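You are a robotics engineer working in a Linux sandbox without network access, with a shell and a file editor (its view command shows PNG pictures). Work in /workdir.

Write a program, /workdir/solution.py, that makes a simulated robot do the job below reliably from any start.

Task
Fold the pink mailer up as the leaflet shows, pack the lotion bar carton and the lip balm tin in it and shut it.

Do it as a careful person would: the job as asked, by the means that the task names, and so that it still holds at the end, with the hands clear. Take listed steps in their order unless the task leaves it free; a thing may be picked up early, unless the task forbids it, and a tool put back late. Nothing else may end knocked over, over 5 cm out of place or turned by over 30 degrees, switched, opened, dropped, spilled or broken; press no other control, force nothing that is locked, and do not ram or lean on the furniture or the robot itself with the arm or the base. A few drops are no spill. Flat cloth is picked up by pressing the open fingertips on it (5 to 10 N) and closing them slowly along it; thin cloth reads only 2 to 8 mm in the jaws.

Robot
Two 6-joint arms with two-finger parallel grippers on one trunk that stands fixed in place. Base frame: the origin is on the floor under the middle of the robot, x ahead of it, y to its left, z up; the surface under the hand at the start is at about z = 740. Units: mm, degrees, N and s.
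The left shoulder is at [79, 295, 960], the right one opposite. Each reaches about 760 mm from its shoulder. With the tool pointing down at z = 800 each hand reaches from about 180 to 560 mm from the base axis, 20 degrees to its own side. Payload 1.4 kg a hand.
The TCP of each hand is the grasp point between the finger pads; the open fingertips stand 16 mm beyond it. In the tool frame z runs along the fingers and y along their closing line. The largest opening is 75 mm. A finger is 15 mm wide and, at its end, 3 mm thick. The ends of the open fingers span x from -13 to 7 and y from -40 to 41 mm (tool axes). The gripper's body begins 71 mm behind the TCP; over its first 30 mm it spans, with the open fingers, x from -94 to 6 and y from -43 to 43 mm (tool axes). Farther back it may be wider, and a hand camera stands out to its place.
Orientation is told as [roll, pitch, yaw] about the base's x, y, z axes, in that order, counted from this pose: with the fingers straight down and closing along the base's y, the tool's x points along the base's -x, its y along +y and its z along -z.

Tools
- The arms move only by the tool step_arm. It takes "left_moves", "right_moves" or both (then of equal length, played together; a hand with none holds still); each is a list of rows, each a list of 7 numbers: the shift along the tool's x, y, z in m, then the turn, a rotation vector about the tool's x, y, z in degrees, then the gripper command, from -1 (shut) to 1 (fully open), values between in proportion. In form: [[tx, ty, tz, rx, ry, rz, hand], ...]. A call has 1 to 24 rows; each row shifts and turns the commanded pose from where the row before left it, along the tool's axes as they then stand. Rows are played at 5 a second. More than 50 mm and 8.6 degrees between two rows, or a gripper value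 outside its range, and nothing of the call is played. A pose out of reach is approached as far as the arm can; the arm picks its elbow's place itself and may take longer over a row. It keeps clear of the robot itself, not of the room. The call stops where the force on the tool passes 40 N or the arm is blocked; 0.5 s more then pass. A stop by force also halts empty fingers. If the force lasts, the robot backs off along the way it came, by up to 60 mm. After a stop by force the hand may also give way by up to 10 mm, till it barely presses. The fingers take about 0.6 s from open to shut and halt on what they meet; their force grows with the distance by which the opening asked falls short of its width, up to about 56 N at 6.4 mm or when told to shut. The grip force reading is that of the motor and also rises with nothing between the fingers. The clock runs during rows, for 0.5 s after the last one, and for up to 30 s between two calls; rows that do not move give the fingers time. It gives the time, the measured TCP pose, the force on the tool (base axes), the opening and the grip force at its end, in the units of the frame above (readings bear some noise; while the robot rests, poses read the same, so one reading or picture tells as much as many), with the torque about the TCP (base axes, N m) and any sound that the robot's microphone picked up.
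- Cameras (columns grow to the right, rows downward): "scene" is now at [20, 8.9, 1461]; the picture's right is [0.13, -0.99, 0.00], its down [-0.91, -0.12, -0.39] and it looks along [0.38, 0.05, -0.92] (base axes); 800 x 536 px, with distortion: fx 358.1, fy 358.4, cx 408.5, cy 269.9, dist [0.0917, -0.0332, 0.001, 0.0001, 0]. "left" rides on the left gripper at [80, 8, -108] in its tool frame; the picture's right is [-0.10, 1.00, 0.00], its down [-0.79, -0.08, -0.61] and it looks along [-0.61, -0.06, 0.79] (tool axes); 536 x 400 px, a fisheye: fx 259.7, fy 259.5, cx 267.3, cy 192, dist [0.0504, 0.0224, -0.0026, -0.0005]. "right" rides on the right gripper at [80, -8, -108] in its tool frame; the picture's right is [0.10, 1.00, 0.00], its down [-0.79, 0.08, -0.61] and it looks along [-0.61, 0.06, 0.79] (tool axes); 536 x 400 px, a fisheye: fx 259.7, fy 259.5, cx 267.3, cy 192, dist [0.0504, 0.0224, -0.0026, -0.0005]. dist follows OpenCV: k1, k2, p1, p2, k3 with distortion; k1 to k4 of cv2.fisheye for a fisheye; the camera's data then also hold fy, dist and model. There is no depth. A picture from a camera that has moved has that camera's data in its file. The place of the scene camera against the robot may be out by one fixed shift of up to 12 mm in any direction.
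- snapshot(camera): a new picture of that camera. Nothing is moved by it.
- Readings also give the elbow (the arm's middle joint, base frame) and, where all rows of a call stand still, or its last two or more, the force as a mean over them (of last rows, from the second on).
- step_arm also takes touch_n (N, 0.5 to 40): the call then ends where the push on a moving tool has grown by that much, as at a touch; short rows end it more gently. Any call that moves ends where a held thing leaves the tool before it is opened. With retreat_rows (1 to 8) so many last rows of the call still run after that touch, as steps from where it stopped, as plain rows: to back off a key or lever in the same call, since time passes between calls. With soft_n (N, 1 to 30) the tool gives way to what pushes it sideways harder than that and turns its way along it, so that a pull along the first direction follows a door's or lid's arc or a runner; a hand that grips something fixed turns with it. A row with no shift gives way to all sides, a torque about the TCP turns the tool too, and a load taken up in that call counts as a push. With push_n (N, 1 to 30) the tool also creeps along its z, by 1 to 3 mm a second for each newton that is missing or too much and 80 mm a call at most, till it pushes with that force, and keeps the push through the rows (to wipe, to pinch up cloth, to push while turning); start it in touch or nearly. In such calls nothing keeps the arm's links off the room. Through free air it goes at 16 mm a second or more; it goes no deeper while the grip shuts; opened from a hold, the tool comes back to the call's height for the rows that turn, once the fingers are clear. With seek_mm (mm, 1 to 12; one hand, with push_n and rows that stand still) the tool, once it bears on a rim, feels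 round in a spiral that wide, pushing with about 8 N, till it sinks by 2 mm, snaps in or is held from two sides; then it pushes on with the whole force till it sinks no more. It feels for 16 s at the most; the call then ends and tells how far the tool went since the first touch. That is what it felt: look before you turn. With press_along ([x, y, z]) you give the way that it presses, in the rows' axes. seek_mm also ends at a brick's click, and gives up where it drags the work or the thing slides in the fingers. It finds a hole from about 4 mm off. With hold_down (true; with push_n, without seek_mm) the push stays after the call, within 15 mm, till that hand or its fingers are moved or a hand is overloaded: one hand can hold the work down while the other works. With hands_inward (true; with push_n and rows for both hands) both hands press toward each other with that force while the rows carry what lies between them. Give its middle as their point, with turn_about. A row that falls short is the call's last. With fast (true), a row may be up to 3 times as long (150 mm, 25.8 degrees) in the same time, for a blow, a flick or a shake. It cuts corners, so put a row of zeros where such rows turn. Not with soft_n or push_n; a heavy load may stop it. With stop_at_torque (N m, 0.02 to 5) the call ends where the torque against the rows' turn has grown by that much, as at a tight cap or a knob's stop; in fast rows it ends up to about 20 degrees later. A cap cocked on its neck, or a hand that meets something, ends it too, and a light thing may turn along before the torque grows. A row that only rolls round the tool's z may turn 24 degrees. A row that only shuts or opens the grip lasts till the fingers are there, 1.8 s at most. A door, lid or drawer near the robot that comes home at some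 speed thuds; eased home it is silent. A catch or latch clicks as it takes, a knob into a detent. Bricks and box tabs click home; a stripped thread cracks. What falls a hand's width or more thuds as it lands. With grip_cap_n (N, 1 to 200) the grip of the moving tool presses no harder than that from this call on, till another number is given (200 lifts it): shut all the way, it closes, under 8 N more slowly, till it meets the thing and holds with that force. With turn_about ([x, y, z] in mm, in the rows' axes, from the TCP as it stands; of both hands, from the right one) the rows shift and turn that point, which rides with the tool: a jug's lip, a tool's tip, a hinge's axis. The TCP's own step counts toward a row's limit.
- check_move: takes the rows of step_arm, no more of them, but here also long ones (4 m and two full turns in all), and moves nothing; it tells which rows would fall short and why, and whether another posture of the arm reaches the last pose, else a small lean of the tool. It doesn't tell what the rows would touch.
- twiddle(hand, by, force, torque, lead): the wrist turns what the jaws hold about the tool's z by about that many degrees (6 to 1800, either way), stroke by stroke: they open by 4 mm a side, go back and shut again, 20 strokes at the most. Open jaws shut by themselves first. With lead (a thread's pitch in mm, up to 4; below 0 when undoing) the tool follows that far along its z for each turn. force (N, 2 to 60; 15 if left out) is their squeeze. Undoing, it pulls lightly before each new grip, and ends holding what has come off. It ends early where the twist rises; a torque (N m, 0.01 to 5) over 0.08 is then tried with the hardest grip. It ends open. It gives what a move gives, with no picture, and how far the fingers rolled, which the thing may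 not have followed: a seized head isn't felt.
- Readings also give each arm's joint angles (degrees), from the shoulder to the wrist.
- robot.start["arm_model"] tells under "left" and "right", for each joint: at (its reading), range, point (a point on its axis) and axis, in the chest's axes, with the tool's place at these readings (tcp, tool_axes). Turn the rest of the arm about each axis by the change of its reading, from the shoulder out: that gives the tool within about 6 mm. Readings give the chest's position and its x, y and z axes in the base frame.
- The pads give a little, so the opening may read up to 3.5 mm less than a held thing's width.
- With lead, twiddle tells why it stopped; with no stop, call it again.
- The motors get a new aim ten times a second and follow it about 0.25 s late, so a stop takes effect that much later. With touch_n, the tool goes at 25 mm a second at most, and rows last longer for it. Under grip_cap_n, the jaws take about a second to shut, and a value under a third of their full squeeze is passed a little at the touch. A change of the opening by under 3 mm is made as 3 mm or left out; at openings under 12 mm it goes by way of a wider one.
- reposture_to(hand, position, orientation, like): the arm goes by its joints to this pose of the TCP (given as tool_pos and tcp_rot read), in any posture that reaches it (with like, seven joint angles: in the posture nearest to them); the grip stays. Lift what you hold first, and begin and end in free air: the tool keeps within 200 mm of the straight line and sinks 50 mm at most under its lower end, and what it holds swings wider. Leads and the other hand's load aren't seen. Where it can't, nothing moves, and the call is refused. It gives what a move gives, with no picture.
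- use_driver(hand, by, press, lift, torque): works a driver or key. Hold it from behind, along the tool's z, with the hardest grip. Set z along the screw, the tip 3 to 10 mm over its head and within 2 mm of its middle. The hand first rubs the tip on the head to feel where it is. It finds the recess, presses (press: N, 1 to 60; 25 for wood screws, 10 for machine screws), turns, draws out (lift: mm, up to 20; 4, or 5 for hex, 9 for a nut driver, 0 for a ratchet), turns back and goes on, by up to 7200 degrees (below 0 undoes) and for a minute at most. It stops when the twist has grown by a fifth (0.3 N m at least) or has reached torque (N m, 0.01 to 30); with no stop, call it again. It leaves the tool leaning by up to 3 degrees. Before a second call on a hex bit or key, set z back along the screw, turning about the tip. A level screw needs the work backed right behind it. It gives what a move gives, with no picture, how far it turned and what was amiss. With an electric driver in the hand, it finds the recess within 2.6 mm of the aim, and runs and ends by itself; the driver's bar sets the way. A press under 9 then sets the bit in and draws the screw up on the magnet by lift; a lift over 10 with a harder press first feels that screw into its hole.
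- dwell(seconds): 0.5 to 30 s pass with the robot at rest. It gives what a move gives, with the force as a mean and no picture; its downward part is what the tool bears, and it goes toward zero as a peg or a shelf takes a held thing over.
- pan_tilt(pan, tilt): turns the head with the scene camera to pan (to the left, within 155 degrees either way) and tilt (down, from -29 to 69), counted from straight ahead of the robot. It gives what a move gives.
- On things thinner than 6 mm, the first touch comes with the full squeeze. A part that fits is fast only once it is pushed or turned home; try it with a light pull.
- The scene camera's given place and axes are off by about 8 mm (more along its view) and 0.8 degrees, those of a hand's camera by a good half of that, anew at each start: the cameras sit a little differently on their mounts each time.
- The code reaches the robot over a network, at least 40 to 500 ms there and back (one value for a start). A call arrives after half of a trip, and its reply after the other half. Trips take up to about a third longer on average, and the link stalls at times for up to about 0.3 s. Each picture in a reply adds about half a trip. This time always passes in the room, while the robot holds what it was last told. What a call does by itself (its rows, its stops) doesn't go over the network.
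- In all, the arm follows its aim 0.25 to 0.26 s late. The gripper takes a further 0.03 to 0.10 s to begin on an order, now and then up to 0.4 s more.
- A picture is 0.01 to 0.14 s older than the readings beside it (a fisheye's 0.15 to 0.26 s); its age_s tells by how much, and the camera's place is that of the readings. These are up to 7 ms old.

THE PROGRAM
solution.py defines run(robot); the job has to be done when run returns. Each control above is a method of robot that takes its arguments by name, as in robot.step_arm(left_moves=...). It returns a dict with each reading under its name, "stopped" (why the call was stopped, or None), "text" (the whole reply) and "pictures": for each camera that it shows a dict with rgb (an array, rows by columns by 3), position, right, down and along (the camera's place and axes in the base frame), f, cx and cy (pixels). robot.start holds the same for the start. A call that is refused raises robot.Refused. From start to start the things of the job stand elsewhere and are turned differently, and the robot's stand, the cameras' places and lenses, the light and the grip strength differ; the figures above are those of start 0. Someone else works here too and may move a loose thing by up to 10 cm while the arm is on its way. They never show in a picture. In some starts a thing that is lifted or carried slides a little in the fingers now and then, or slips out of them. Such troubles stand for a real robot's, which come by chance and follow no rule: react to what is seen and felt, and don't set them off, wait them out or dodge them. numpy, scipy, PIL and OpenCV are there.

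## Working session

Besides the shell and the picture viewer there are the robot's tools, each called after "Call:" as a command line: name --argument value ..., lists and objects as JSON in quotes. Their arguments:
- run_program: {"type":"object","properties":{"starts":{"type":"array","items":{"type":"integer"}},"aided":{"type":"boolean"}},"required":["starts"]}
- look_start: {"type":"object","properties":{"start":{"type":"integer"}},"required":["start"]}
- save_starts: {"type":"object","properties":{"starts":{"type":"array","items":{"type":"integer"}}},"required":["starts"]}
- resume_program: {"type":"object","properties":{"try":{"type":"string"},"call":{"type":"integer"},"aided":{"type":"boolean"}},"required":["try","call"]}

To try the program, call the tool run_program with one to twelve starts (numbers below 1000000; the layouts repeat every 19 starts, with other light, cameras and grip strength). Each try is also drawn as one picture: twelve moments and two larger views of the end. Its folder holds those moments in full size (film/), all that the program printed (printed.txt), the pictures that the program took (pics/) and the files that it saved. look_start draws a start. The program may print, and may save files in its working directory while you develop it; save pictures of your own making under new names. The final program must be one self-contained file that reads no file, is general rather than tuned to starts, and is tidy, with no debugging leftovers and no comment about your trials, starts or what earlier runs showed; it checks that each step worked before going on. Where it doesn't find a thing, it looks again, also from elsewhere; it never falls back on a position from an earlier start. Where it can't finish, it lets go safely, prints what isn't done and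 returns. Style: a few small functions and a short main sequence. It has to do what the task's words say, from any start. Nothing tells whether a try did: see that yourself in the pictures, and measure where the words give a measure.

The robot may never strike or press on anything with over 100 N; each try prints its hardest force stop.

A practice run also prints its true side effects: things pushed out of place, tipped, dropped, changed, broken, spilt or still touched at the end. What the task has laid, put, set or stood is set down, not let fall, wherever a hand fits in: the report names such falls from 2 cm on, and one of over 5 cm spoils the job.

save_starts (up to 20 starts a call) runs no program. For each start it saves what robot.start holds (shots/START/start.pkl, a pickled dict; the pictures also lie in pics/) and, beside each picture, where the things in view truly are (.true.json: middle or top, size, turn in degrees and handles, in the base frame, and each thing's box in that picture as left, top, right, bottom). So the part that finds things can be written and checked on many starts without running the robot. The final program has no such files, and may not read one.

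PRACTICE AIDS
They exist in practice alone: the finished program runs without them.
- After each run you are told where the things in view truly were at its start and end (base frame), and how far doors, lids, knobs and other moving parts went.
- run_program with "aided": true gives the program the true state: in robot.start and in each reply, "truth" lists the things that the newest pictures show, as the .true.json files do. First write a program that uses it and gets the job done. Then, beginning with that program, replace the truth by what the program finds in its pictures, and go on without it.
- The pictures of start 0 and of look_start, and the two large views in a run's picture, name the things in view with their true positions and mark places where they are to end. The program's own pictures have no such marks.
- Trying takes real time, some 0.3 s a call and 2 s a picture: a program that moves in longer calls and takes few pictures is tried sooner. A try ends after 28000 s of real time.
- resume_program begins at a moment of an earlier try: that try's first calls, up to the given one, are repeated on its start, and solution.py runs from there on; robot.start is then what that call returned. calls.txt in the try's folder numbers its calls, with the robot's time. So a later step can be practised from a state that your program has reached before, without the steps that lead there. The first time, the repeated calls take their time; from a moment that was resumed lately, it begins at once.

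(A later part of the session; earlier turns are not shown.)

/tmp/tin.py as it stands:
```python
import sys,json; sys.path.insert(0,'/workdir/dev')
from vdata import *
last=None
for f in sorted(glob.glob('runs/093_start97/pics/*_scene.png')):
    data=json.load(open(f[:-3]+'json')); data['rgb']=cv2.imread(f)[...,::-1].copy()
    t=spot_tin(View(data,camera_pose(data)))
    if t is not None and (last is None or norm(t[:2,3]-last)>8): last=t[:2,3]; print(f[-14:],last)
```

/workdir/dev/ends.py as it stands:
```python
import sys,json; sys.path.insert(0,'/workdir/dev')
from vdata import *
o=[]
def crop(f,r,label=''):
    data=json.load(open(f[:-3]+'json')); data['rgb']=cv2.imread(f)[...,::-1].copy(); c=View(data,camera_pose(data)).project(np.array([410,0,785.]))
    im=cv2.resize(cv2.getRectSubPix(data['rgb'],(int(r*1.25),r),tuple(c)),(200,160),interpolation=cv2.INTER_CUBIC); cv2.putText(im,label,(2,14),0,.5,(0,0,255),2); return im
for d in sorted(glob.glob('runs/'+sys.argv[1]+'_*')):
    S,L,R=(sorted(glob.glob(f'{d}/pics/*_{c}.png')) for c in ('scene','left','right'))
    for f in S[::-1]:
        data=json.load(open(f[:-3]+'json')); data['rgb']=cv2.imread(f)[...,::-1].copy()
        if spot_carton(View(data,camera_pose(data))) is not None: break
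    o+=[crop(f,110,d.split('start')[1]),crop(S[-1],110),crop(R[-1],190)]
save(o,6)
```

Call:
run_program --starts '[104,105,106,107,108,109,110]'

```text
start 104: the program ran to its end; ended at 912 s after 504 calls; force stops 1, the hardest at 40 N; side effects: none; picture: runs/094_start104/film.png
truly, at the start (base frame, mm): pink mailer middle [376.0, 88.0, 741.0], turned -115.0 degrees; lotion bar carton middle [458.0, 422.0, 749.0], turned -90.0 degrees; pink mailer inside top [380.0, 86.0, 743.0], turned -115.0 degrees; lip balm tin middle [448.0, -248.0, 748.0], turned -100.0 degrees; pink mailer right inner wall middle [298.0, -81.0, 741.0], turned to -0.0 degrees (shut 90.0, open 0.0); pink mailer right wall top middle [312.0, -51.0, 741.0], turned to -0.0 degrees (shut 90.0, open 0.0); pink mailer right outer wall middle [326.0, -20.0, 741.0], turned to -0.0 degrees (shut 90.0, open 0.0); pink mailer right front ear middle [258.0, 24.0, 741.0], turned to -0.0 degrees (shut 90.0, open 0.0); pink mailer right back ear middle [404.0, -43.0, 741.0], turned to 0.0 degrees (shut 90.0, open 0.0); pink mailer front wall middle [302.0, 122.0, 741.0], turned to 0.0 degrees (shut 90.0, open 0.0); pink mailer back wall middle [451.0, 53.0, 741.0], turned to -0.0 degrees (shut 90.0, open 0.0); pink mailer right lid wing middle [482.0, -71.0, 741.0], turned to 0.0 degrees (shut 90.0, open 0.0); pink mailer lid middle [523.0, 20.0, 741.0], turned to -0.0 degrees (shut 90.0, open 0.0); pink mailer left front ear middle [348.0, 219.0, 741.0], turned to -0.0 degrees (shut 90.0, open 0.0); pink mailer left outer wall middle [426.0, 196.0, 741.0], turned to -0.0 degrees (shut 90.0, open 0.0); pink mailer left back ear middle [494.0, 151.0, 741.0], turned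 to 0.0 degrees (shut 90.0, open 0.0)
truly, at the end (base frame, mm): pink mailer right wall top middle [396.0, -78.0, 803.0], turned to 90.4 degrees (shut 90.0, open 0.0); pink mailer left wall top middle [406.0, 92.0, 802.0], turned to 92.1 degrees (shut 90.0, open 0.0); pink mailer right outer wall middle [396.0, -81.0, 772.0], turned to 89.5 degrees (shut 90.0, open 0.0); pink mailer right inner wall middle [397.0, -74.0, 773.0], turned to 88.9 degrees (shut 90.0, open 0.0); pink mailer left outer wall middle [406.0, 96.0, 772.0], turned to 89.6 degrees (shut 90.0, open 0.0); pink mailer left inner wall middle [406.0, 89.0, 773.0], turned to 87.3 degrees (shut 90.0, open 0.0); pink mailer lid middle [401.0, 7.0, 800.0], turned to 91.5 degrees (shut 90.0, open 0.0); pink mailer back wall middle [452.0, 4.0, 772.0], turned to 91.1 degrees (shut 90.0, open 0.0); pink mailer front wall middle [349.0, 10.0, 772.0], turned to 89.3 degrees (shut 90.0, open 0.0); mailer leaflet middle [774.0, 27.0, 873.0], turned -101.0 degrees
truly, parts that move: pink mailer right inner wall turns from 90 (shut) to 0 (open) degrees: -0 at the start, -0 to 109.1 on the way, 88.9 at the end; pink mailer right wall top turns from 90 (shut) to 0 (open) degrees: -0 at the start, -0.4 to 98.2 on the way, 90.4 at the end; pink mailer right outer wall turns from 90 (shut) to 0 (open) degrees: -0 at the start, -0 to 90.4 on the way, 89.5 at the end; pink mailer right front ear turns from 90 (shut) to 0 (open) degrees: -0 at the start, -20 to 169.9 on the way, 89.4 at the end; pink mailer right back ear turns from 90 (shut) to 0 (open) degrees: 0 at the start, -42.6 to 166.2 on the way, 89.5 at the end; pink mailer front wall turns from 90 (shut) to 0 (open) degrees: 0 at the start, 0 to 145.9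 on the way, 89.3 at the end; pink mailer back wall turns from 90 (shut) to 0 (open) degrees: -0 at the start, -0 to 152.3 on the way, 91.1 at the end; pink mailer right lid wing turns from 90 (shut) to 0 (open) degrees: 0 at the start, 0 to 172 on the way, 103.3 at the end
Done: stand the front and back walls up
Done: fold the ears in
Done: roll and lock the side walls
Done: pack the carton and the tin
Done: shut the lid

start 105: the program ran to its end; ended at 842 s after 469 calls; force stops 0; side effects: none; picture: runs/094_start105/film.png
truly, at the start (base frame, mm): pink mailer middle [324.0, -11.0, 741.0], turned -89.0 degrees; lotion bar carton middle [431.0, 224.0, 749.0], turned -102.0 degrees; pink mailer inside top [328.0, -11.0, 743.0], turned -89.0 degrees; lip balm tin middle [450.0, -359.0, 748.0], turned -93.0 degrees; pink mailer left front ear middle [242.0, 94.0, 741.0], turned to -0.0 degrees (shut 90.0, open 0.0); pink mailer front wall middle [243.0, -13.0, 741.0], turned to 0.0 degrees (shut 90.0, open 0.0); pink mailer left outer wall middle [322.0, 108.0, 741.0], turned to -0.0 degrees (shut 90.0, open 0.0); pink mailer left wall top middle [321.0, 141.0, 741.0], turned to -0.0 degrees (shut 90.0, open 0.0); pink mailer left inner wall middle [320.0, 174.0, 741.0], turned to -0.0 degrees (shut 90.0, open 0.0); pink mailer left back ear middle [403.0, 98.0, 741.0], turned to 0.0 degrees (shut 90.0, open 0.0); pink mailer back wall middle [407.0, -10.0, 741.0], turned to -0.0 degrees (shut 90.0, open 0.0); pink mailer right front ear middle [246.0, -121.0, 741.0], turned to -0.0 degrees (shut 90.0, open 0.0); pink mailer right outer wall middle [327.0, -130.0, 741.0], turned to -0.0 degrees (shut 90.0, open 0.0); pink mailer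 left lid wing middle [485.0, 91.0, 741.0], turned to 0.0 degrees (shut 90.0, open 0.0); pink mailer right back ear middle [407.0, -117.0, 741.0], turned to 0.0 degrees (shut 90.0, open 0.0); pink mailer right wall top middle [328.0, -164.0, 741.0], turned to -0.0 degrees (shut 90.0, open 0.0)
truly, at the end (base frame, mm): pink mailer left wall top middle [414.0, 86.0, 802.0], turned to 94.8 degrees (shut 90.0, open 0.0); pink mailer right wall top middle [404.0, -84.0, 803.0], turned to 90.2 degrees (shut 90.0, open 0.0); pink mailer left outer wall middle [415.0, 90.0, 772.0], turned to 89.6 degrees (shut 90.0, open 0.0); pink mailer right outer wall middle [404.0, -87.0, 772.0], turned to 89.5 degrees (shut 90.0, open 0.0); pink mailer left inner wall middle [414.0, 82.0, 772.0], turned to 84.5 degrees (shut 90.0, open 0.0); pink mailer left lid wing middle [415.0, 74.0, 778.0], turned to 99.1 degrees (shut 90.0, open 0.0); pink mailer right inner wall middle [405.0, -80.0, 773.0], turned to 89.2 degrees (shut 90.0, open 0.0); pink mailer lid middle [410.0, 1.0, 800.0], turned to 91.5 degrees (shut 90.0, open 0.0); pink mailer front wall middle [358.0, 4.0, 772.0], turned to 89.3 degrees (shut 90.0, open 0.0); pink mailer back wall middle [460.0, -2.0, 772.0], turned to 91.1 degrees (shut 90.0, open 0.0); mailer leaflet middle [737.0, 15.0, 873.0], turned -82.0 degrees
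truly, parts that move: pink mailer left front ear turns from 90 (shut) to 0 (open) degrees: -0 at the start, -19.5 to 172 on the way, 89.4 at the end; pink mailer front wall turns from 90 (shut) to 0 (open) degrees: 0 at the start, 0 to 145.7 on the way, 89.3 at the end; pink mailer left outer wall turns from 90 (shut) to 0 (open) degrees: -0 at the start, -0.1 to 90.4 on the way, 89.6 at the end; pink mailer left wall top turns from 90 (shut) to 0 (open) degrees: -0 at the start, -0.5 to 98.6 on the way, 94.8 at the end; pink mailer left inner wall turns from 90 (shut) to 0 (open) degrees: -0 at the start, -0 to 108.5 on the way, 84.5 at the end; pink mailer left back ear turns from 90 (shut) to 0 (open) degrees: 0 at the start, -42.9 to 172 on the way, 89.4 at the end; pink mailer back wall turns from 90 (shut) to 0 (open) degrees: -0 at the start, -0 to 153.1 on the way, 91.1 at the end; pink mailer right front ear turns from 90 (shut) to 0 (open) degrees: -0 at the start, -19.5 to 170 on the way, 89.4 at the end
Done: stand the front and back walls up
Done: fold the ears in
Done: roll and lock the side walls
Done: pack the carton and the tin
Done: shut the lid

start 106: the program ran to its end; ended at 878 s after 506 calls; force stops 0; side effects: none; picture: runs/094_start106/film.png
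truly, at the start (base frame, mm): pink mailer middle [315.0, -3.0, 741.0], turned -95.0 degrees; lotion bar carton middle [417.0, 217.0, 749.0], turned -107.0 degrees; pink mailer inside top [319.0, -3.0, 743.0], turned -95.0 degrees; lip balm tin middle [409.0, -377.0, 748.0], turned -104.0 degrees; pink mailer left wall top middle [327.0, 149.0, 741.0], turned to -0.0 degrees (shut 90.0, open 0.0); pink mailer left outer wall middle [324.0, 116.0, 741.0], turned to -0.0 degrees (shut 90.0, open 0.0); pink mailer left inner wall middle [329.0, 182.0, 741.0], turned to -0.0 degrees (shut 90.0, open 0.0); pink mailer left front ear middle [243.0, 111.0, 741.0], turned to -0.0 degrees (shut 90.0, open 0.0); pink mailer left back ear middle [403.0, 98.0, 741.0], turned to 0.0 degrees (shut 90.0, open 0.0); pink mailer front wall middle [233.0, 4.0, 741.0], turned to 0.0 degrees (shut 90.0, open 0.0); pink mailer right wall top middle [302.0, -155.0, 741.0], turned to -0.0 degrees (shut 90.0, open 0.0); pink mailer right outer wall middle [305.0, -122.0, 741.0], turned to -0.0 degrees (shut 90.0, open 0.0); pink mailer back wall middle [396.0, -10.0, 741.0], turned to -0.0 degrees (shut 90.0, open 0.0); pink mailer right inner wall middle [300.0, -188.0, 741.0], turned to -0.0 degrees (shut 90.0, open 0.0); pink mailer left lid wing middle [484.0, 83.0, 741.0], turned to 0.0 degrees (shut 90.0, open 0.0); pink mailer right back ear middle [386.0, -117.0, 741.0], turned to 0.0 degrees (shut 90.0, open 0.0)
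truly, at the end (base frame, mm): pink mailer right wall top middle [406.0, -92.0, 802.0], turned to 90.6 degrees (shut 90.0, open 0.0); pink mailer left wall top middle [416.0, 78.0, 803.0], turned to 90.2 degrees (shut 90.0, open 0.0); pink mailer right outer wall middle [405.0, -96.0, 772.0], turned to 89.5 degrees (shut 90.0, open 0.0); pink mailer right inner wall middle [406.0, -89.0, 773.0], turned to 88.8 degrees (shut 90.0, open 0.0); pink mailer left outer wall middle [417.0, 81.0, 772.0], turned to 89.6 degrees (shut 90.0, open 0.0); pink mailer left inner wall middle [416.0, 74.0, 773.0], turned to 89.2 degrees (shut 90.0, open 0.0); pink mailer lid middle [411.0, -7.0, 800.0], turned to 91.5 degrees (shut 90.0, open 0.0); pink mailer back wall middle [462.0, -11.0, 772.0], turned to 91.1 degrees (shut 90.0, open 0.0); pink mailer front wall middle [359.0, -4.0, 772.0], turned to 89.3 degrees (shut 90.0, open 0.0); mailer leaflet middle [722.0, -18.0, 873.0], turned -94.0 degrees
truly, parts that move: pink mailer left wall top turns from 90 (shut) to 0 (open) degrees: -0 at the start, -0 to 98.2 on the way, 90.2 at the end; pink mailer left outer wall turns from 90 (shut) to 0 (open) degrees: -0 at the start, -0 to 90.4 on the way, 89.6 at the end; pink mailer left inner wall turns from 90 (shut) to 0 (open) degrees: -0 at the start, -0 to 109 on the way, 89.2 at the end; pink mailer left front ear turns from 90 (shut) to 0 (open) degrees: -0 at the start, -23 to 170.4 on the way, 89.4 at the end; pink mailer left back ear turns from 90 (shut) to 0 (open) degrees: 0 at the start, -46.1 to 172 on the way, 89.5 at the end; pink mailer front wall turns from 90 (shut) to 0 (open) degrees: 0 at the start, 0 to 146.9 on the way, 89.3 at the end; pink mailer right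 wall top turns from 90 (shut) to 0 (open) degrees: -0 at the start, -0.4 to 99.2 on the way, 90.6 at the end; pink mailer right outer wall turns from 90 (shut) to 0 (open) degrees: -0 at the start, -0 to 90.4 on the way, 89.5 at the end
Done: stand the front and back walls up
Done: fold the ears in
Done: roll and lock the side walls
Done: pack the carton and the tin
Done: shut the lid

start 107: the program ran to its end; ended at 885 s after 519 calls; force stops 2, the hardest at 40 N; side effects: none; picture: runs/094_start107/film.png
truly, at the start (base frame, mm): pink mailer middle [332.0, -109.0, 741.0], turned -82.0 degrees; lotion bar carton middle [442.0, 267.0, 749.0], turned -100.0 degrees; pink mailer inside top [336.0, -108.0, 743.0], turned -82.0 degrees; lip balm tin middle [446.0, -362.0, 748.0], turned -123.0 degrees; pink mailer left wall top middle [310.0, 43.0, 741.0], turned to -0.0 degrees (shut 90.0, open 0.0); pink mailer left inner wall middle [305.0, 75.0, 741.0], turned to -0.0 degrees (shut 90.0, open 0.0); pink mailer left outer wall middle [315.0, 9.0, 741.0], turned to -0.0 degrees (shut 90.0, open 0.0); pink mailer left front ear middle [237.0, -14.0, 741.0], turned to -0.0 degrees (shut 90.0, open 0.0); pink mailer left back ear middle [396.0, 9.0, 741.0], turned to 0.0 degrees (shut 90.0, open 0.0); pink mailer front wall middle [251.0, -120.0, 741.0], turned to 0.0 degrees (shut 90.0, open 0.0); pink mailer back wall middle [413.0, -97.0, 741.0], turned to -0.0 degrees (shut 90.0, open 0.0); pink mailer left lid wing middle [478.0, 13.0, 741.0], turned to 0.0 degrees (shut 90.0, open 0.0); pink mailer lid middle [492.0, -86.0, 741.0], turned to -0.0 degrees (shut 90.0, open 0.0); pink mailer right front ear middle [267.0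, -227.0, 741.0], turned to -0.0 degrees (shut 90.0, open 0.0); pink mailer right inner wall middle [358.0, -293.0, 741.0], turned to -0.0 degrees (shut 90.0, open 0.0); pink mailer right outer wall middle [348.0, -227.0, 741.0], turned to -0.0 degrees (shut 90.0, open 0.0)
truly, at the end (base frame, mm): pink mailer right wall top middle [391.0, -89.0, 802.0], turned to 90.5 degrees (shut 90.0, open 0.0); pink mailer left wall top middle [401.0, 82.0, 802.0], turned to 91.7 degrees (shut 90.0, open 0.0); pink mailer right outer wall middle [391.0, -92.0, 772.0], turned to 89.5 degrees (shut 90.0, open 0.0); pink mailer left outer wall middle [402.0, 85.0, 772.0], turned to 89.5 degrees (shut 90.0, open 0.0); pink mailer right inner wall middle [391.0, -85.0, 773.0], turned to 88.8 degrees (shut 90.0, open 0.0); pink mailer left inner wall middle [401.0, 78.0, 773.0], turned to 87.6 degrees (shut 90.0, open 0.0); pink mailer lid middle [397.0, -3.0, 800.0], turned to 91.5 degrees (shut 90.0, open 0.0); pink mailer back wall middle [447.0, -6.0, 772.0], turned to 91.1 degrees (shut 90.0, open 0.0); pink mailer front wall middle [344.0, 0.0, 772.0], turned to 89.3 degrees (shut 90.0, open 0.0); mailer leaflet middle [724.0, -68.0, 873.0], turned -83.0 degrees
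truly, parts that move: pink mailer left wall top turns from 90 (shut) to 0 (open) degrees: -0 at the start, -0.5 to 98.1 on the way, 91.7 at the end; pink mailer left inner wall turns from 90 (shut) to 0 (open) degrees: -0 at the start, -0 to 109.2 on the way, 87.6 at the end; pink mailer left outer wall turns from 90 (shut) to 0 (open) degrees: -0 at the start, -0 to 90.4 on the way, 89.5 at the end; pink mailer left front ear turns from 90 (shut) to 0 (open) degrees: -0 at the start, -22.3 to 172 on the way, 90 at the end; pink mailer left back ear turns from 90 (shut) to 0 (open) degrees: 0 at the start, -48.3 to 172 on the way, 89.5 at the end; pink mailer front wall turns from 90 (shut) to 0 (open) degrees: 0 at the start, 0 to 146.8 on the way, 89.3 at the end; pink mailer back wall turns from 90 (shut) to 0 (open) degrees: -0 at the start, -0 to 153.9 on the way, 91.1 at the end; pink mailer left lid wing turns from 90 (shut) to 0 (open) degrees: 0 at the start, 0 to 172 on the way, 98.9 at the end
Trouble: the lip balm tin is not where it was
Done: stand the front and back walls up
Done: fold the ears in
Done: roll and lock the side walls
Done: pack the carton and the tin
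Done: shut the lid

start 108: the program ran to its end; ended at 988 s after 479 calls; force stops 0; side effects: none; picture: runs/094_start108/film.png
truly, at the start (base frame, mm): pink mailer middle [354.0, 34.0, 741.0], turned -98.0 degrees; lotion bar carton middle [469.0, 363.0, 749.0], turned -80.0 degrees; pink mailer inside top [358.0, 34.0, 743.0], turned -98.0 degrees; lip balm tin middle [492.0, -287.0, 748.0], turned -94.0 degrees; pink mailer left front ear middle [290.0, 152.0, 741.0], turned to -0.0 degrees (shut 90.0, open 0.0); pink mailer front wall middle [273.0, 46.0, 741.0], turned to 0.0 degrees (shut 90.0, open 0.0); pink mailer left outer wall middle [371.0, 152.0, 741.0], turned to -0.0 degrees (shut 90.0, open 0.0); pink mailer left wall top middle [376.0, 186.0, 741.0], turned to -0.0 degrees (shut 90.0, open 0.0); pink mailer left inner wall middle [381.0, 218.0, 741.0], turned to -0.0 degrees (shut 90.0, open 0.0); pink mailer left back ear middle [449.0, 129.0, 741.0], turned to 0.0 degrees (shut 90.0, open 0.0); pink mailer back wall middle [435.0, 23.0, 741.0], turned to -0.0 degrees (shut 90.0, open 0.0); pink mailer right front ear middle [259.0, -61.0, 741.0], turned to -0.0 degrees (shut 90.0, open 0.0); pink mailer right outer wall middle [337.0, -83.0, 741.0], turned to -0.0 degrees (shut 90.0, open 0.0); pink mailer left lid wing middle [529.0, 109.0, 741.0], turned to 0.0 degrees (shut 90.0, open 0.0); pink mailer right back ear middle [419.0, -84.0, 741.0], turned to 0.0 degrees (shut 90.0, open 0.0); pink mailer right wall top middle [332.0, -117.0, 741.0], turned to -0.0 degrees (shut 90.0, open 0.0)
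truly, at the end (base frame, mm): pink mailer right wall top middle [395.0, -81.0, 802.0], turned to 92.6 degrees (shut 90.0, open 0.0); pink mailer left wall top middle [406.0, 89.0, 802.0], turned to 91.0 degrees (shut 90.0, open 0.0); pink mailer right outer wall middle [395.0, -85.0, 772.0], turned to 89.6 degrees (shut 90.0, open 0.0); pink mailer left outer wall middle [406.0, 92.0, 772.0], turned to 89.6 degrees (shut 90.0, open 0.0); pink mailer right inner wall middle [396.0, -77.0, 773.0], turned to 86.7 degrees (shut 90.0, open 0.0); pink mailer left inner wall middle [406.0, 85.0, 773.0], turned to 88.3 degrees (shut 90.0, open 0.0); pink mailer left lid wing middle [406.0, 77.0, 778.0], turned to 100.2 degrees (shut 90.0, open 0.0); pink mailer lid middle [401.0, 4.0, 800.0], turned to 91.4 degrees (shut 90.0, open 0.0); pink mailer front wall middle [349.0, 7.0, 772.0], turned to 89.2 degrees (shut 90.0, open 0.0); pink mailer back wall middle [451.0, 1.0, 772.0], turned to 91.2 degrees (shut 90.0, open 0.0); mailer leaflet middle [787.0, 76.0, 873.0], turned -88.0 degrees
truly, parts that move: pink mailer left front ear turns from 90 (shut) to 0 (open) degrees: -0 at the start, -20.7 to 172 on the way, 89.4 at the end; pink mailer front wall turns from 90 (shut) to 0 (open) degrees: 0 at the start, 0 to 146.1 on the way, 89.2 at the end; pink mailer left outer wall turns from 90 (shut) to 0 (open) degrees: -0 at the start, -0 to 90.5 on the way, 89.6 at the end; pink mailer left wall top turns from 90 (shut) to 0 (open) degrees: -0 at the start, -0 to 98.6 on the way, 91 at the end; pink mailer left inner wall turns from 90 (shut) to 0 (open) degrees: -0 at the start, -0 to 108.5 on the way, 88.3 at the end; pink mailer left back ear turns from 90 (shut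) to 0 (open) degrees: 0 at the start, -48.7 to 172 on the way, 89.4 at the end; pink mailer back wall turns from 90 (shut) to 0 (open) degrees: -0 at the start, -0 to 154.2 on the way, 91.2 at the end; pink mailer right front ear turns from 90 (shut) to 0 (open) degrees: -0 at the start, -20.7 to 171.9 on the way, 89.4 at the end
Done: stand the front and back walls up
Done: fold the ears in
Done: roll and lock the side walls
Done: pack the carton and the tin
Done: shut the lid

start 109: the program ran to its end; ended at 961 s after 529 calls; force stops 1, the hardest at 40 N; side effects: none; picture: runs/094_start109/film.png
truly, at the start (base frame, mm): pink mailer middle [419.0, -83.0, 741.0], turned -67.0 degrees; lotion bar carton middle [443.0, 299.0, 749.0], turned -100.0 degrees; pink mailer inside top [423.0, -81.0, 743.0], turned -67.0 degrees; lip balm tin middle [470.0, -336.0, 748.0], turned -76.0 degrees; pink mailer right front ear middle [387.0, -213.0, 741.0], turned to -0.0 degrees (shut 90.0, open 0.0); pink mailer right inner wall middle [491.0, -254.0, 741.0], turned to -0.0 degrees (shut 90.0, open 0.0); pink mailer right wall top middle [478.0, -224.0, 741.0], turned to -0.0 degrees (shut 90.0, open 0.0); pink mailer left inner wall middle [347.0, 89.0, 741.0], turned to -0.0 degrees (shut 90.0, open 0.0); pink mailer right outer wall middle [465.0, -192.0, 741.0], turned to -0.0 degrees (shut 90.0, open 0.0)
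truly, at the end (base frame, mm): pink mailer left wall top middle [427.0, 84.0, 802.0], turned to 92.6 degrees (shut 90.0, open 0.0); pink mailer right wall top middle [429.0, -86.0, 802.0], turned to 90.5 degrees (shut 90.0, open 0.0); pink mailer left outer wall middle [427.0, 87.0, 772.0], turned to 89.6 degrees (shut 90.0, open 0.0); pink mailer left inner wall middle [427.0, 80.0, 773.0], turned to 86.7 degrees (shut 90.0, open 0.0); pink mailer left lid wing middle [429.0, 72.0, 778.0], turned to 99.3 degrees (shut 90.0, open 0.0); pink mailer right outer wall middle [429.0, -90.0, 772.0], turned to 89.5 degrees (shut 90.0, open 0.0); pink mailer right inner wall middle [429.0, -82.0, 773.0], turned to 88.8 degrees (shut 90.0, open 0.0); pink mailer lid middle [429.0, -1.0, 800.0], turned to 91.5 degrees (shut 90.0, open 0.0); pink mailer front wall middle [376.0, -2.0, 772.0], turned to 89.3 degrees (shut 90.0, open 0.0); pink mailer back wall middle [479.0, -1.0, 772.0], turned to 91.1 degrees (shut 90.0, open 0.0); mailer leaflet middle [782.0, 45.0, 873.0], turned -90.0 degrees
truly, parts that move: pink mailer right front ear turns from 90 (shut) to 0 (open) degrees: -0 at the start, -20.1 to 172 on the way, 89.4 at the end; pink mailer right inner wall turns from 90 (shut) to 0 (open) degrees: -0 at the start, -0 to 107 on the way, 88.8 at the end; pink mailer right wall top turns from 90 (shut) to 0 (open) degrees: -0 at the start, -0 to 99.5 on the way, 90.5 at the end; pink mailer left inner wall turns from 90 (shut) to 0 (open) degrees: -0 at the start, -0 to 109.3 on the way, 86.7 at the end; pink mailer right outer wall turns from 90 (shut) to 0 (open) degrees: -0 at the start, -0 to 90.4 on the way, 89.5 at the end; pink mailer left wall top turns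 from 90 (shut) to 0 (open) degrees: -0 at the start, -0.4 to 98.7 on the way, 92.6 at the end; pink mailer left outer wall turns from 90 (shut) to 0 (open) degrees: -0 at the start, -0 to 90.4 on the way, 89.6 at the end; pink mailer left back ear turns from 90 (shut) to 0 (open) degrees: 0 at the start, -48 to 172 on the way, 89.4 at the end
Done: stand the front and back walls up
Done: fold the ears in
Done: roll and lock the side walls
Done: pack the carton and the tin
Done: shut the lid

start 110: the program ran to its end; ended at 1010 s after 497 calls; force stops 0; side effects: none; picture: runs/094_start110/film.png
truly, at the start (base frame, mm): pink mailer middle [343.0, 108.0, 741.0], turned -117.0 degrees; lotion bar carton middle [438.0, 383.0, 749.0], turned -123.0 degrees; pink mailer inside top [347.0, 107.0, 743.0], turned -117.0 degrees; lip balm tin middle [441.0, -248.0, 748.0], turned -92.0 degrees; pink mailer left front ear middle [319.0, 241.0, 741.0], turned to -0.0 degrees (shut 90.0, open 0.0); pink mailer left inner wall middle [427.0, 274.0, 741.0], turned to -0.0 degrees (shut 90.0, open 0.0); pink mailer right inner wall middle [259.0, -58.0, 741.0], turned to -0.0 degrees (shut 90.0, open 0.0); pink mailer left wall top middle [412.0, 245.0, 741.0], turned to -0.0 degrees (shut 90.0, open 0.0); pink mailer left outer wall middle [396.0, 215.0, 741.0], turned to -0.0 degrees (shut 90.0, open 0.0); pink mailer right wall top middle [274.0, -28.0, 741.0], turned to -0.0 degrees (shut 90.0, open 0.0); pink mailer right lid wing middle [443.0, -53.0, 741.0], turned to 0.0 degrees (shut 90.0, open 0.0)
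truly, at the end (base frame, mm): pink mailer left wall top middle [415.0, 87.0, 802.0], turned to 92.9 degrees (shut 90.0, open 0.0); pink mailer right wall top middle [404.0, -83.0, 802.0], turned to 90.7 degrees (shut 90.0, open 0.0); pink mailer left outer wall middle [415.0, 91.0, 772.0], turned to 89.6 degrees (shut 90.0, open 0.0); pink mailer right outer wall middle [404.0, -86.0, 772.0], turned to 89.5 degrees (shut 90.0, open 0.0); pink mailer left inner wall middle [415.0, 84.0, 772.0], turned to 86.4 degrees (shut 90.0, open 0.0); pink mailer left lid wing middle [416.0, 75.0, 778.0], turned to 99.7 degrees (shut 90.0, open 0.0); pink mailer right inner wall middle [404.0, -79.0, 773.0], turned to 88.6 degrees (shut 90.0, open 0.0); pink mailer lid middle [410.0, 2.0, 800.0], turned to 91.4 degrees (shut 90.0, open 0.0); pink mailer front wall middle [358.0, 6.0, 772.0], turned to 89.3 degrees (shut 90.0, open 0.0); pink mailer back wall middle [460.0, -1.0, 772.0], turned to 91.2 degrees (shut 90.0, open 0.0); mailer leaflet middle [711.0, 148.0, 873.0], turned -90.0 degrees
truly, parts that move: pink mailer left front ear turns from 90 (shut) to 0 (open) degrees: -0 at the start, -22.9 to 172 on the way, 89.4 at the end; pink mailer left inner wall turns from 90 (shut) to 0 (open) degrees: -0 at the start, -0 to 109.3 on the way, 86.4 at the end; pink mailer right inner wall turns from 90 (shut) to 0 (open) degrees: -0 at the start, -0 to 108.5 on the way, 88.6 at the end; pink mailer left wall top turns from 90 (shut) to 0 (open) degrees: -0 at the start, -0 to 98.6 on the way, 92.9 at the end; pink mailer left outer wall turns from 90 (shut) to 0 (open) degrees: -0 at the start, -0 to 90.5 on the way, 89.6 at the end; pink mailer right wall top turns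 from 90 (shut) to 0 (open) degrees: -0 at the start, -0.5 to 98.8 on the way, 90.7 at the end; pink mailer right lid wing turns from 90 (shut) to 0 (open) degrees: 0 at the start, 0 to 172 on the way, 103.3 at the end; pink mailer front wall turns from 90 (shut) to 0 (open) degrees: 0 at the start, 0 to 147 on the way, 89.3 at the end
Done: stand the front and back walls up
Done: fold the ears in
Done: roll and lock the side walls
Done: pack the carton and the tin
Done: shut the lid
```

```bash
cd /workdir; cmp solution.py /tmp/solution_093.py && echo same; python3 dev/ends.py 094; sed 's/093_start97/094_start107/' /tmp/tin.py > /tmp/tin2.py; python3 /tmp/tin2.py; grep -n -i "open(\|pickle\|DEV\|truth\|trial" solution.py
```

```text
same
/000_scene.png [ 456.7 -361.2]
/106_scene.png [ 503.3 -285.3]
/126_scene.png [ 443.1 -405. ]
/442_scene.png [433.1 -22.9]
/455_scene.png [417.4 -29.3]
```

View /tmp/a.png

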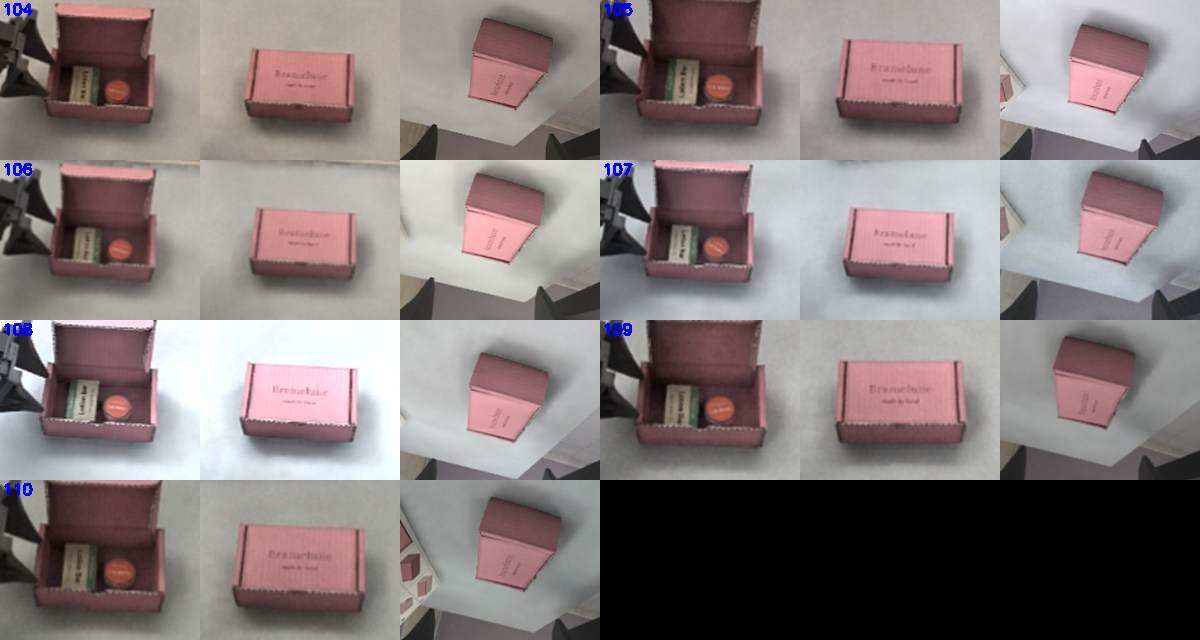

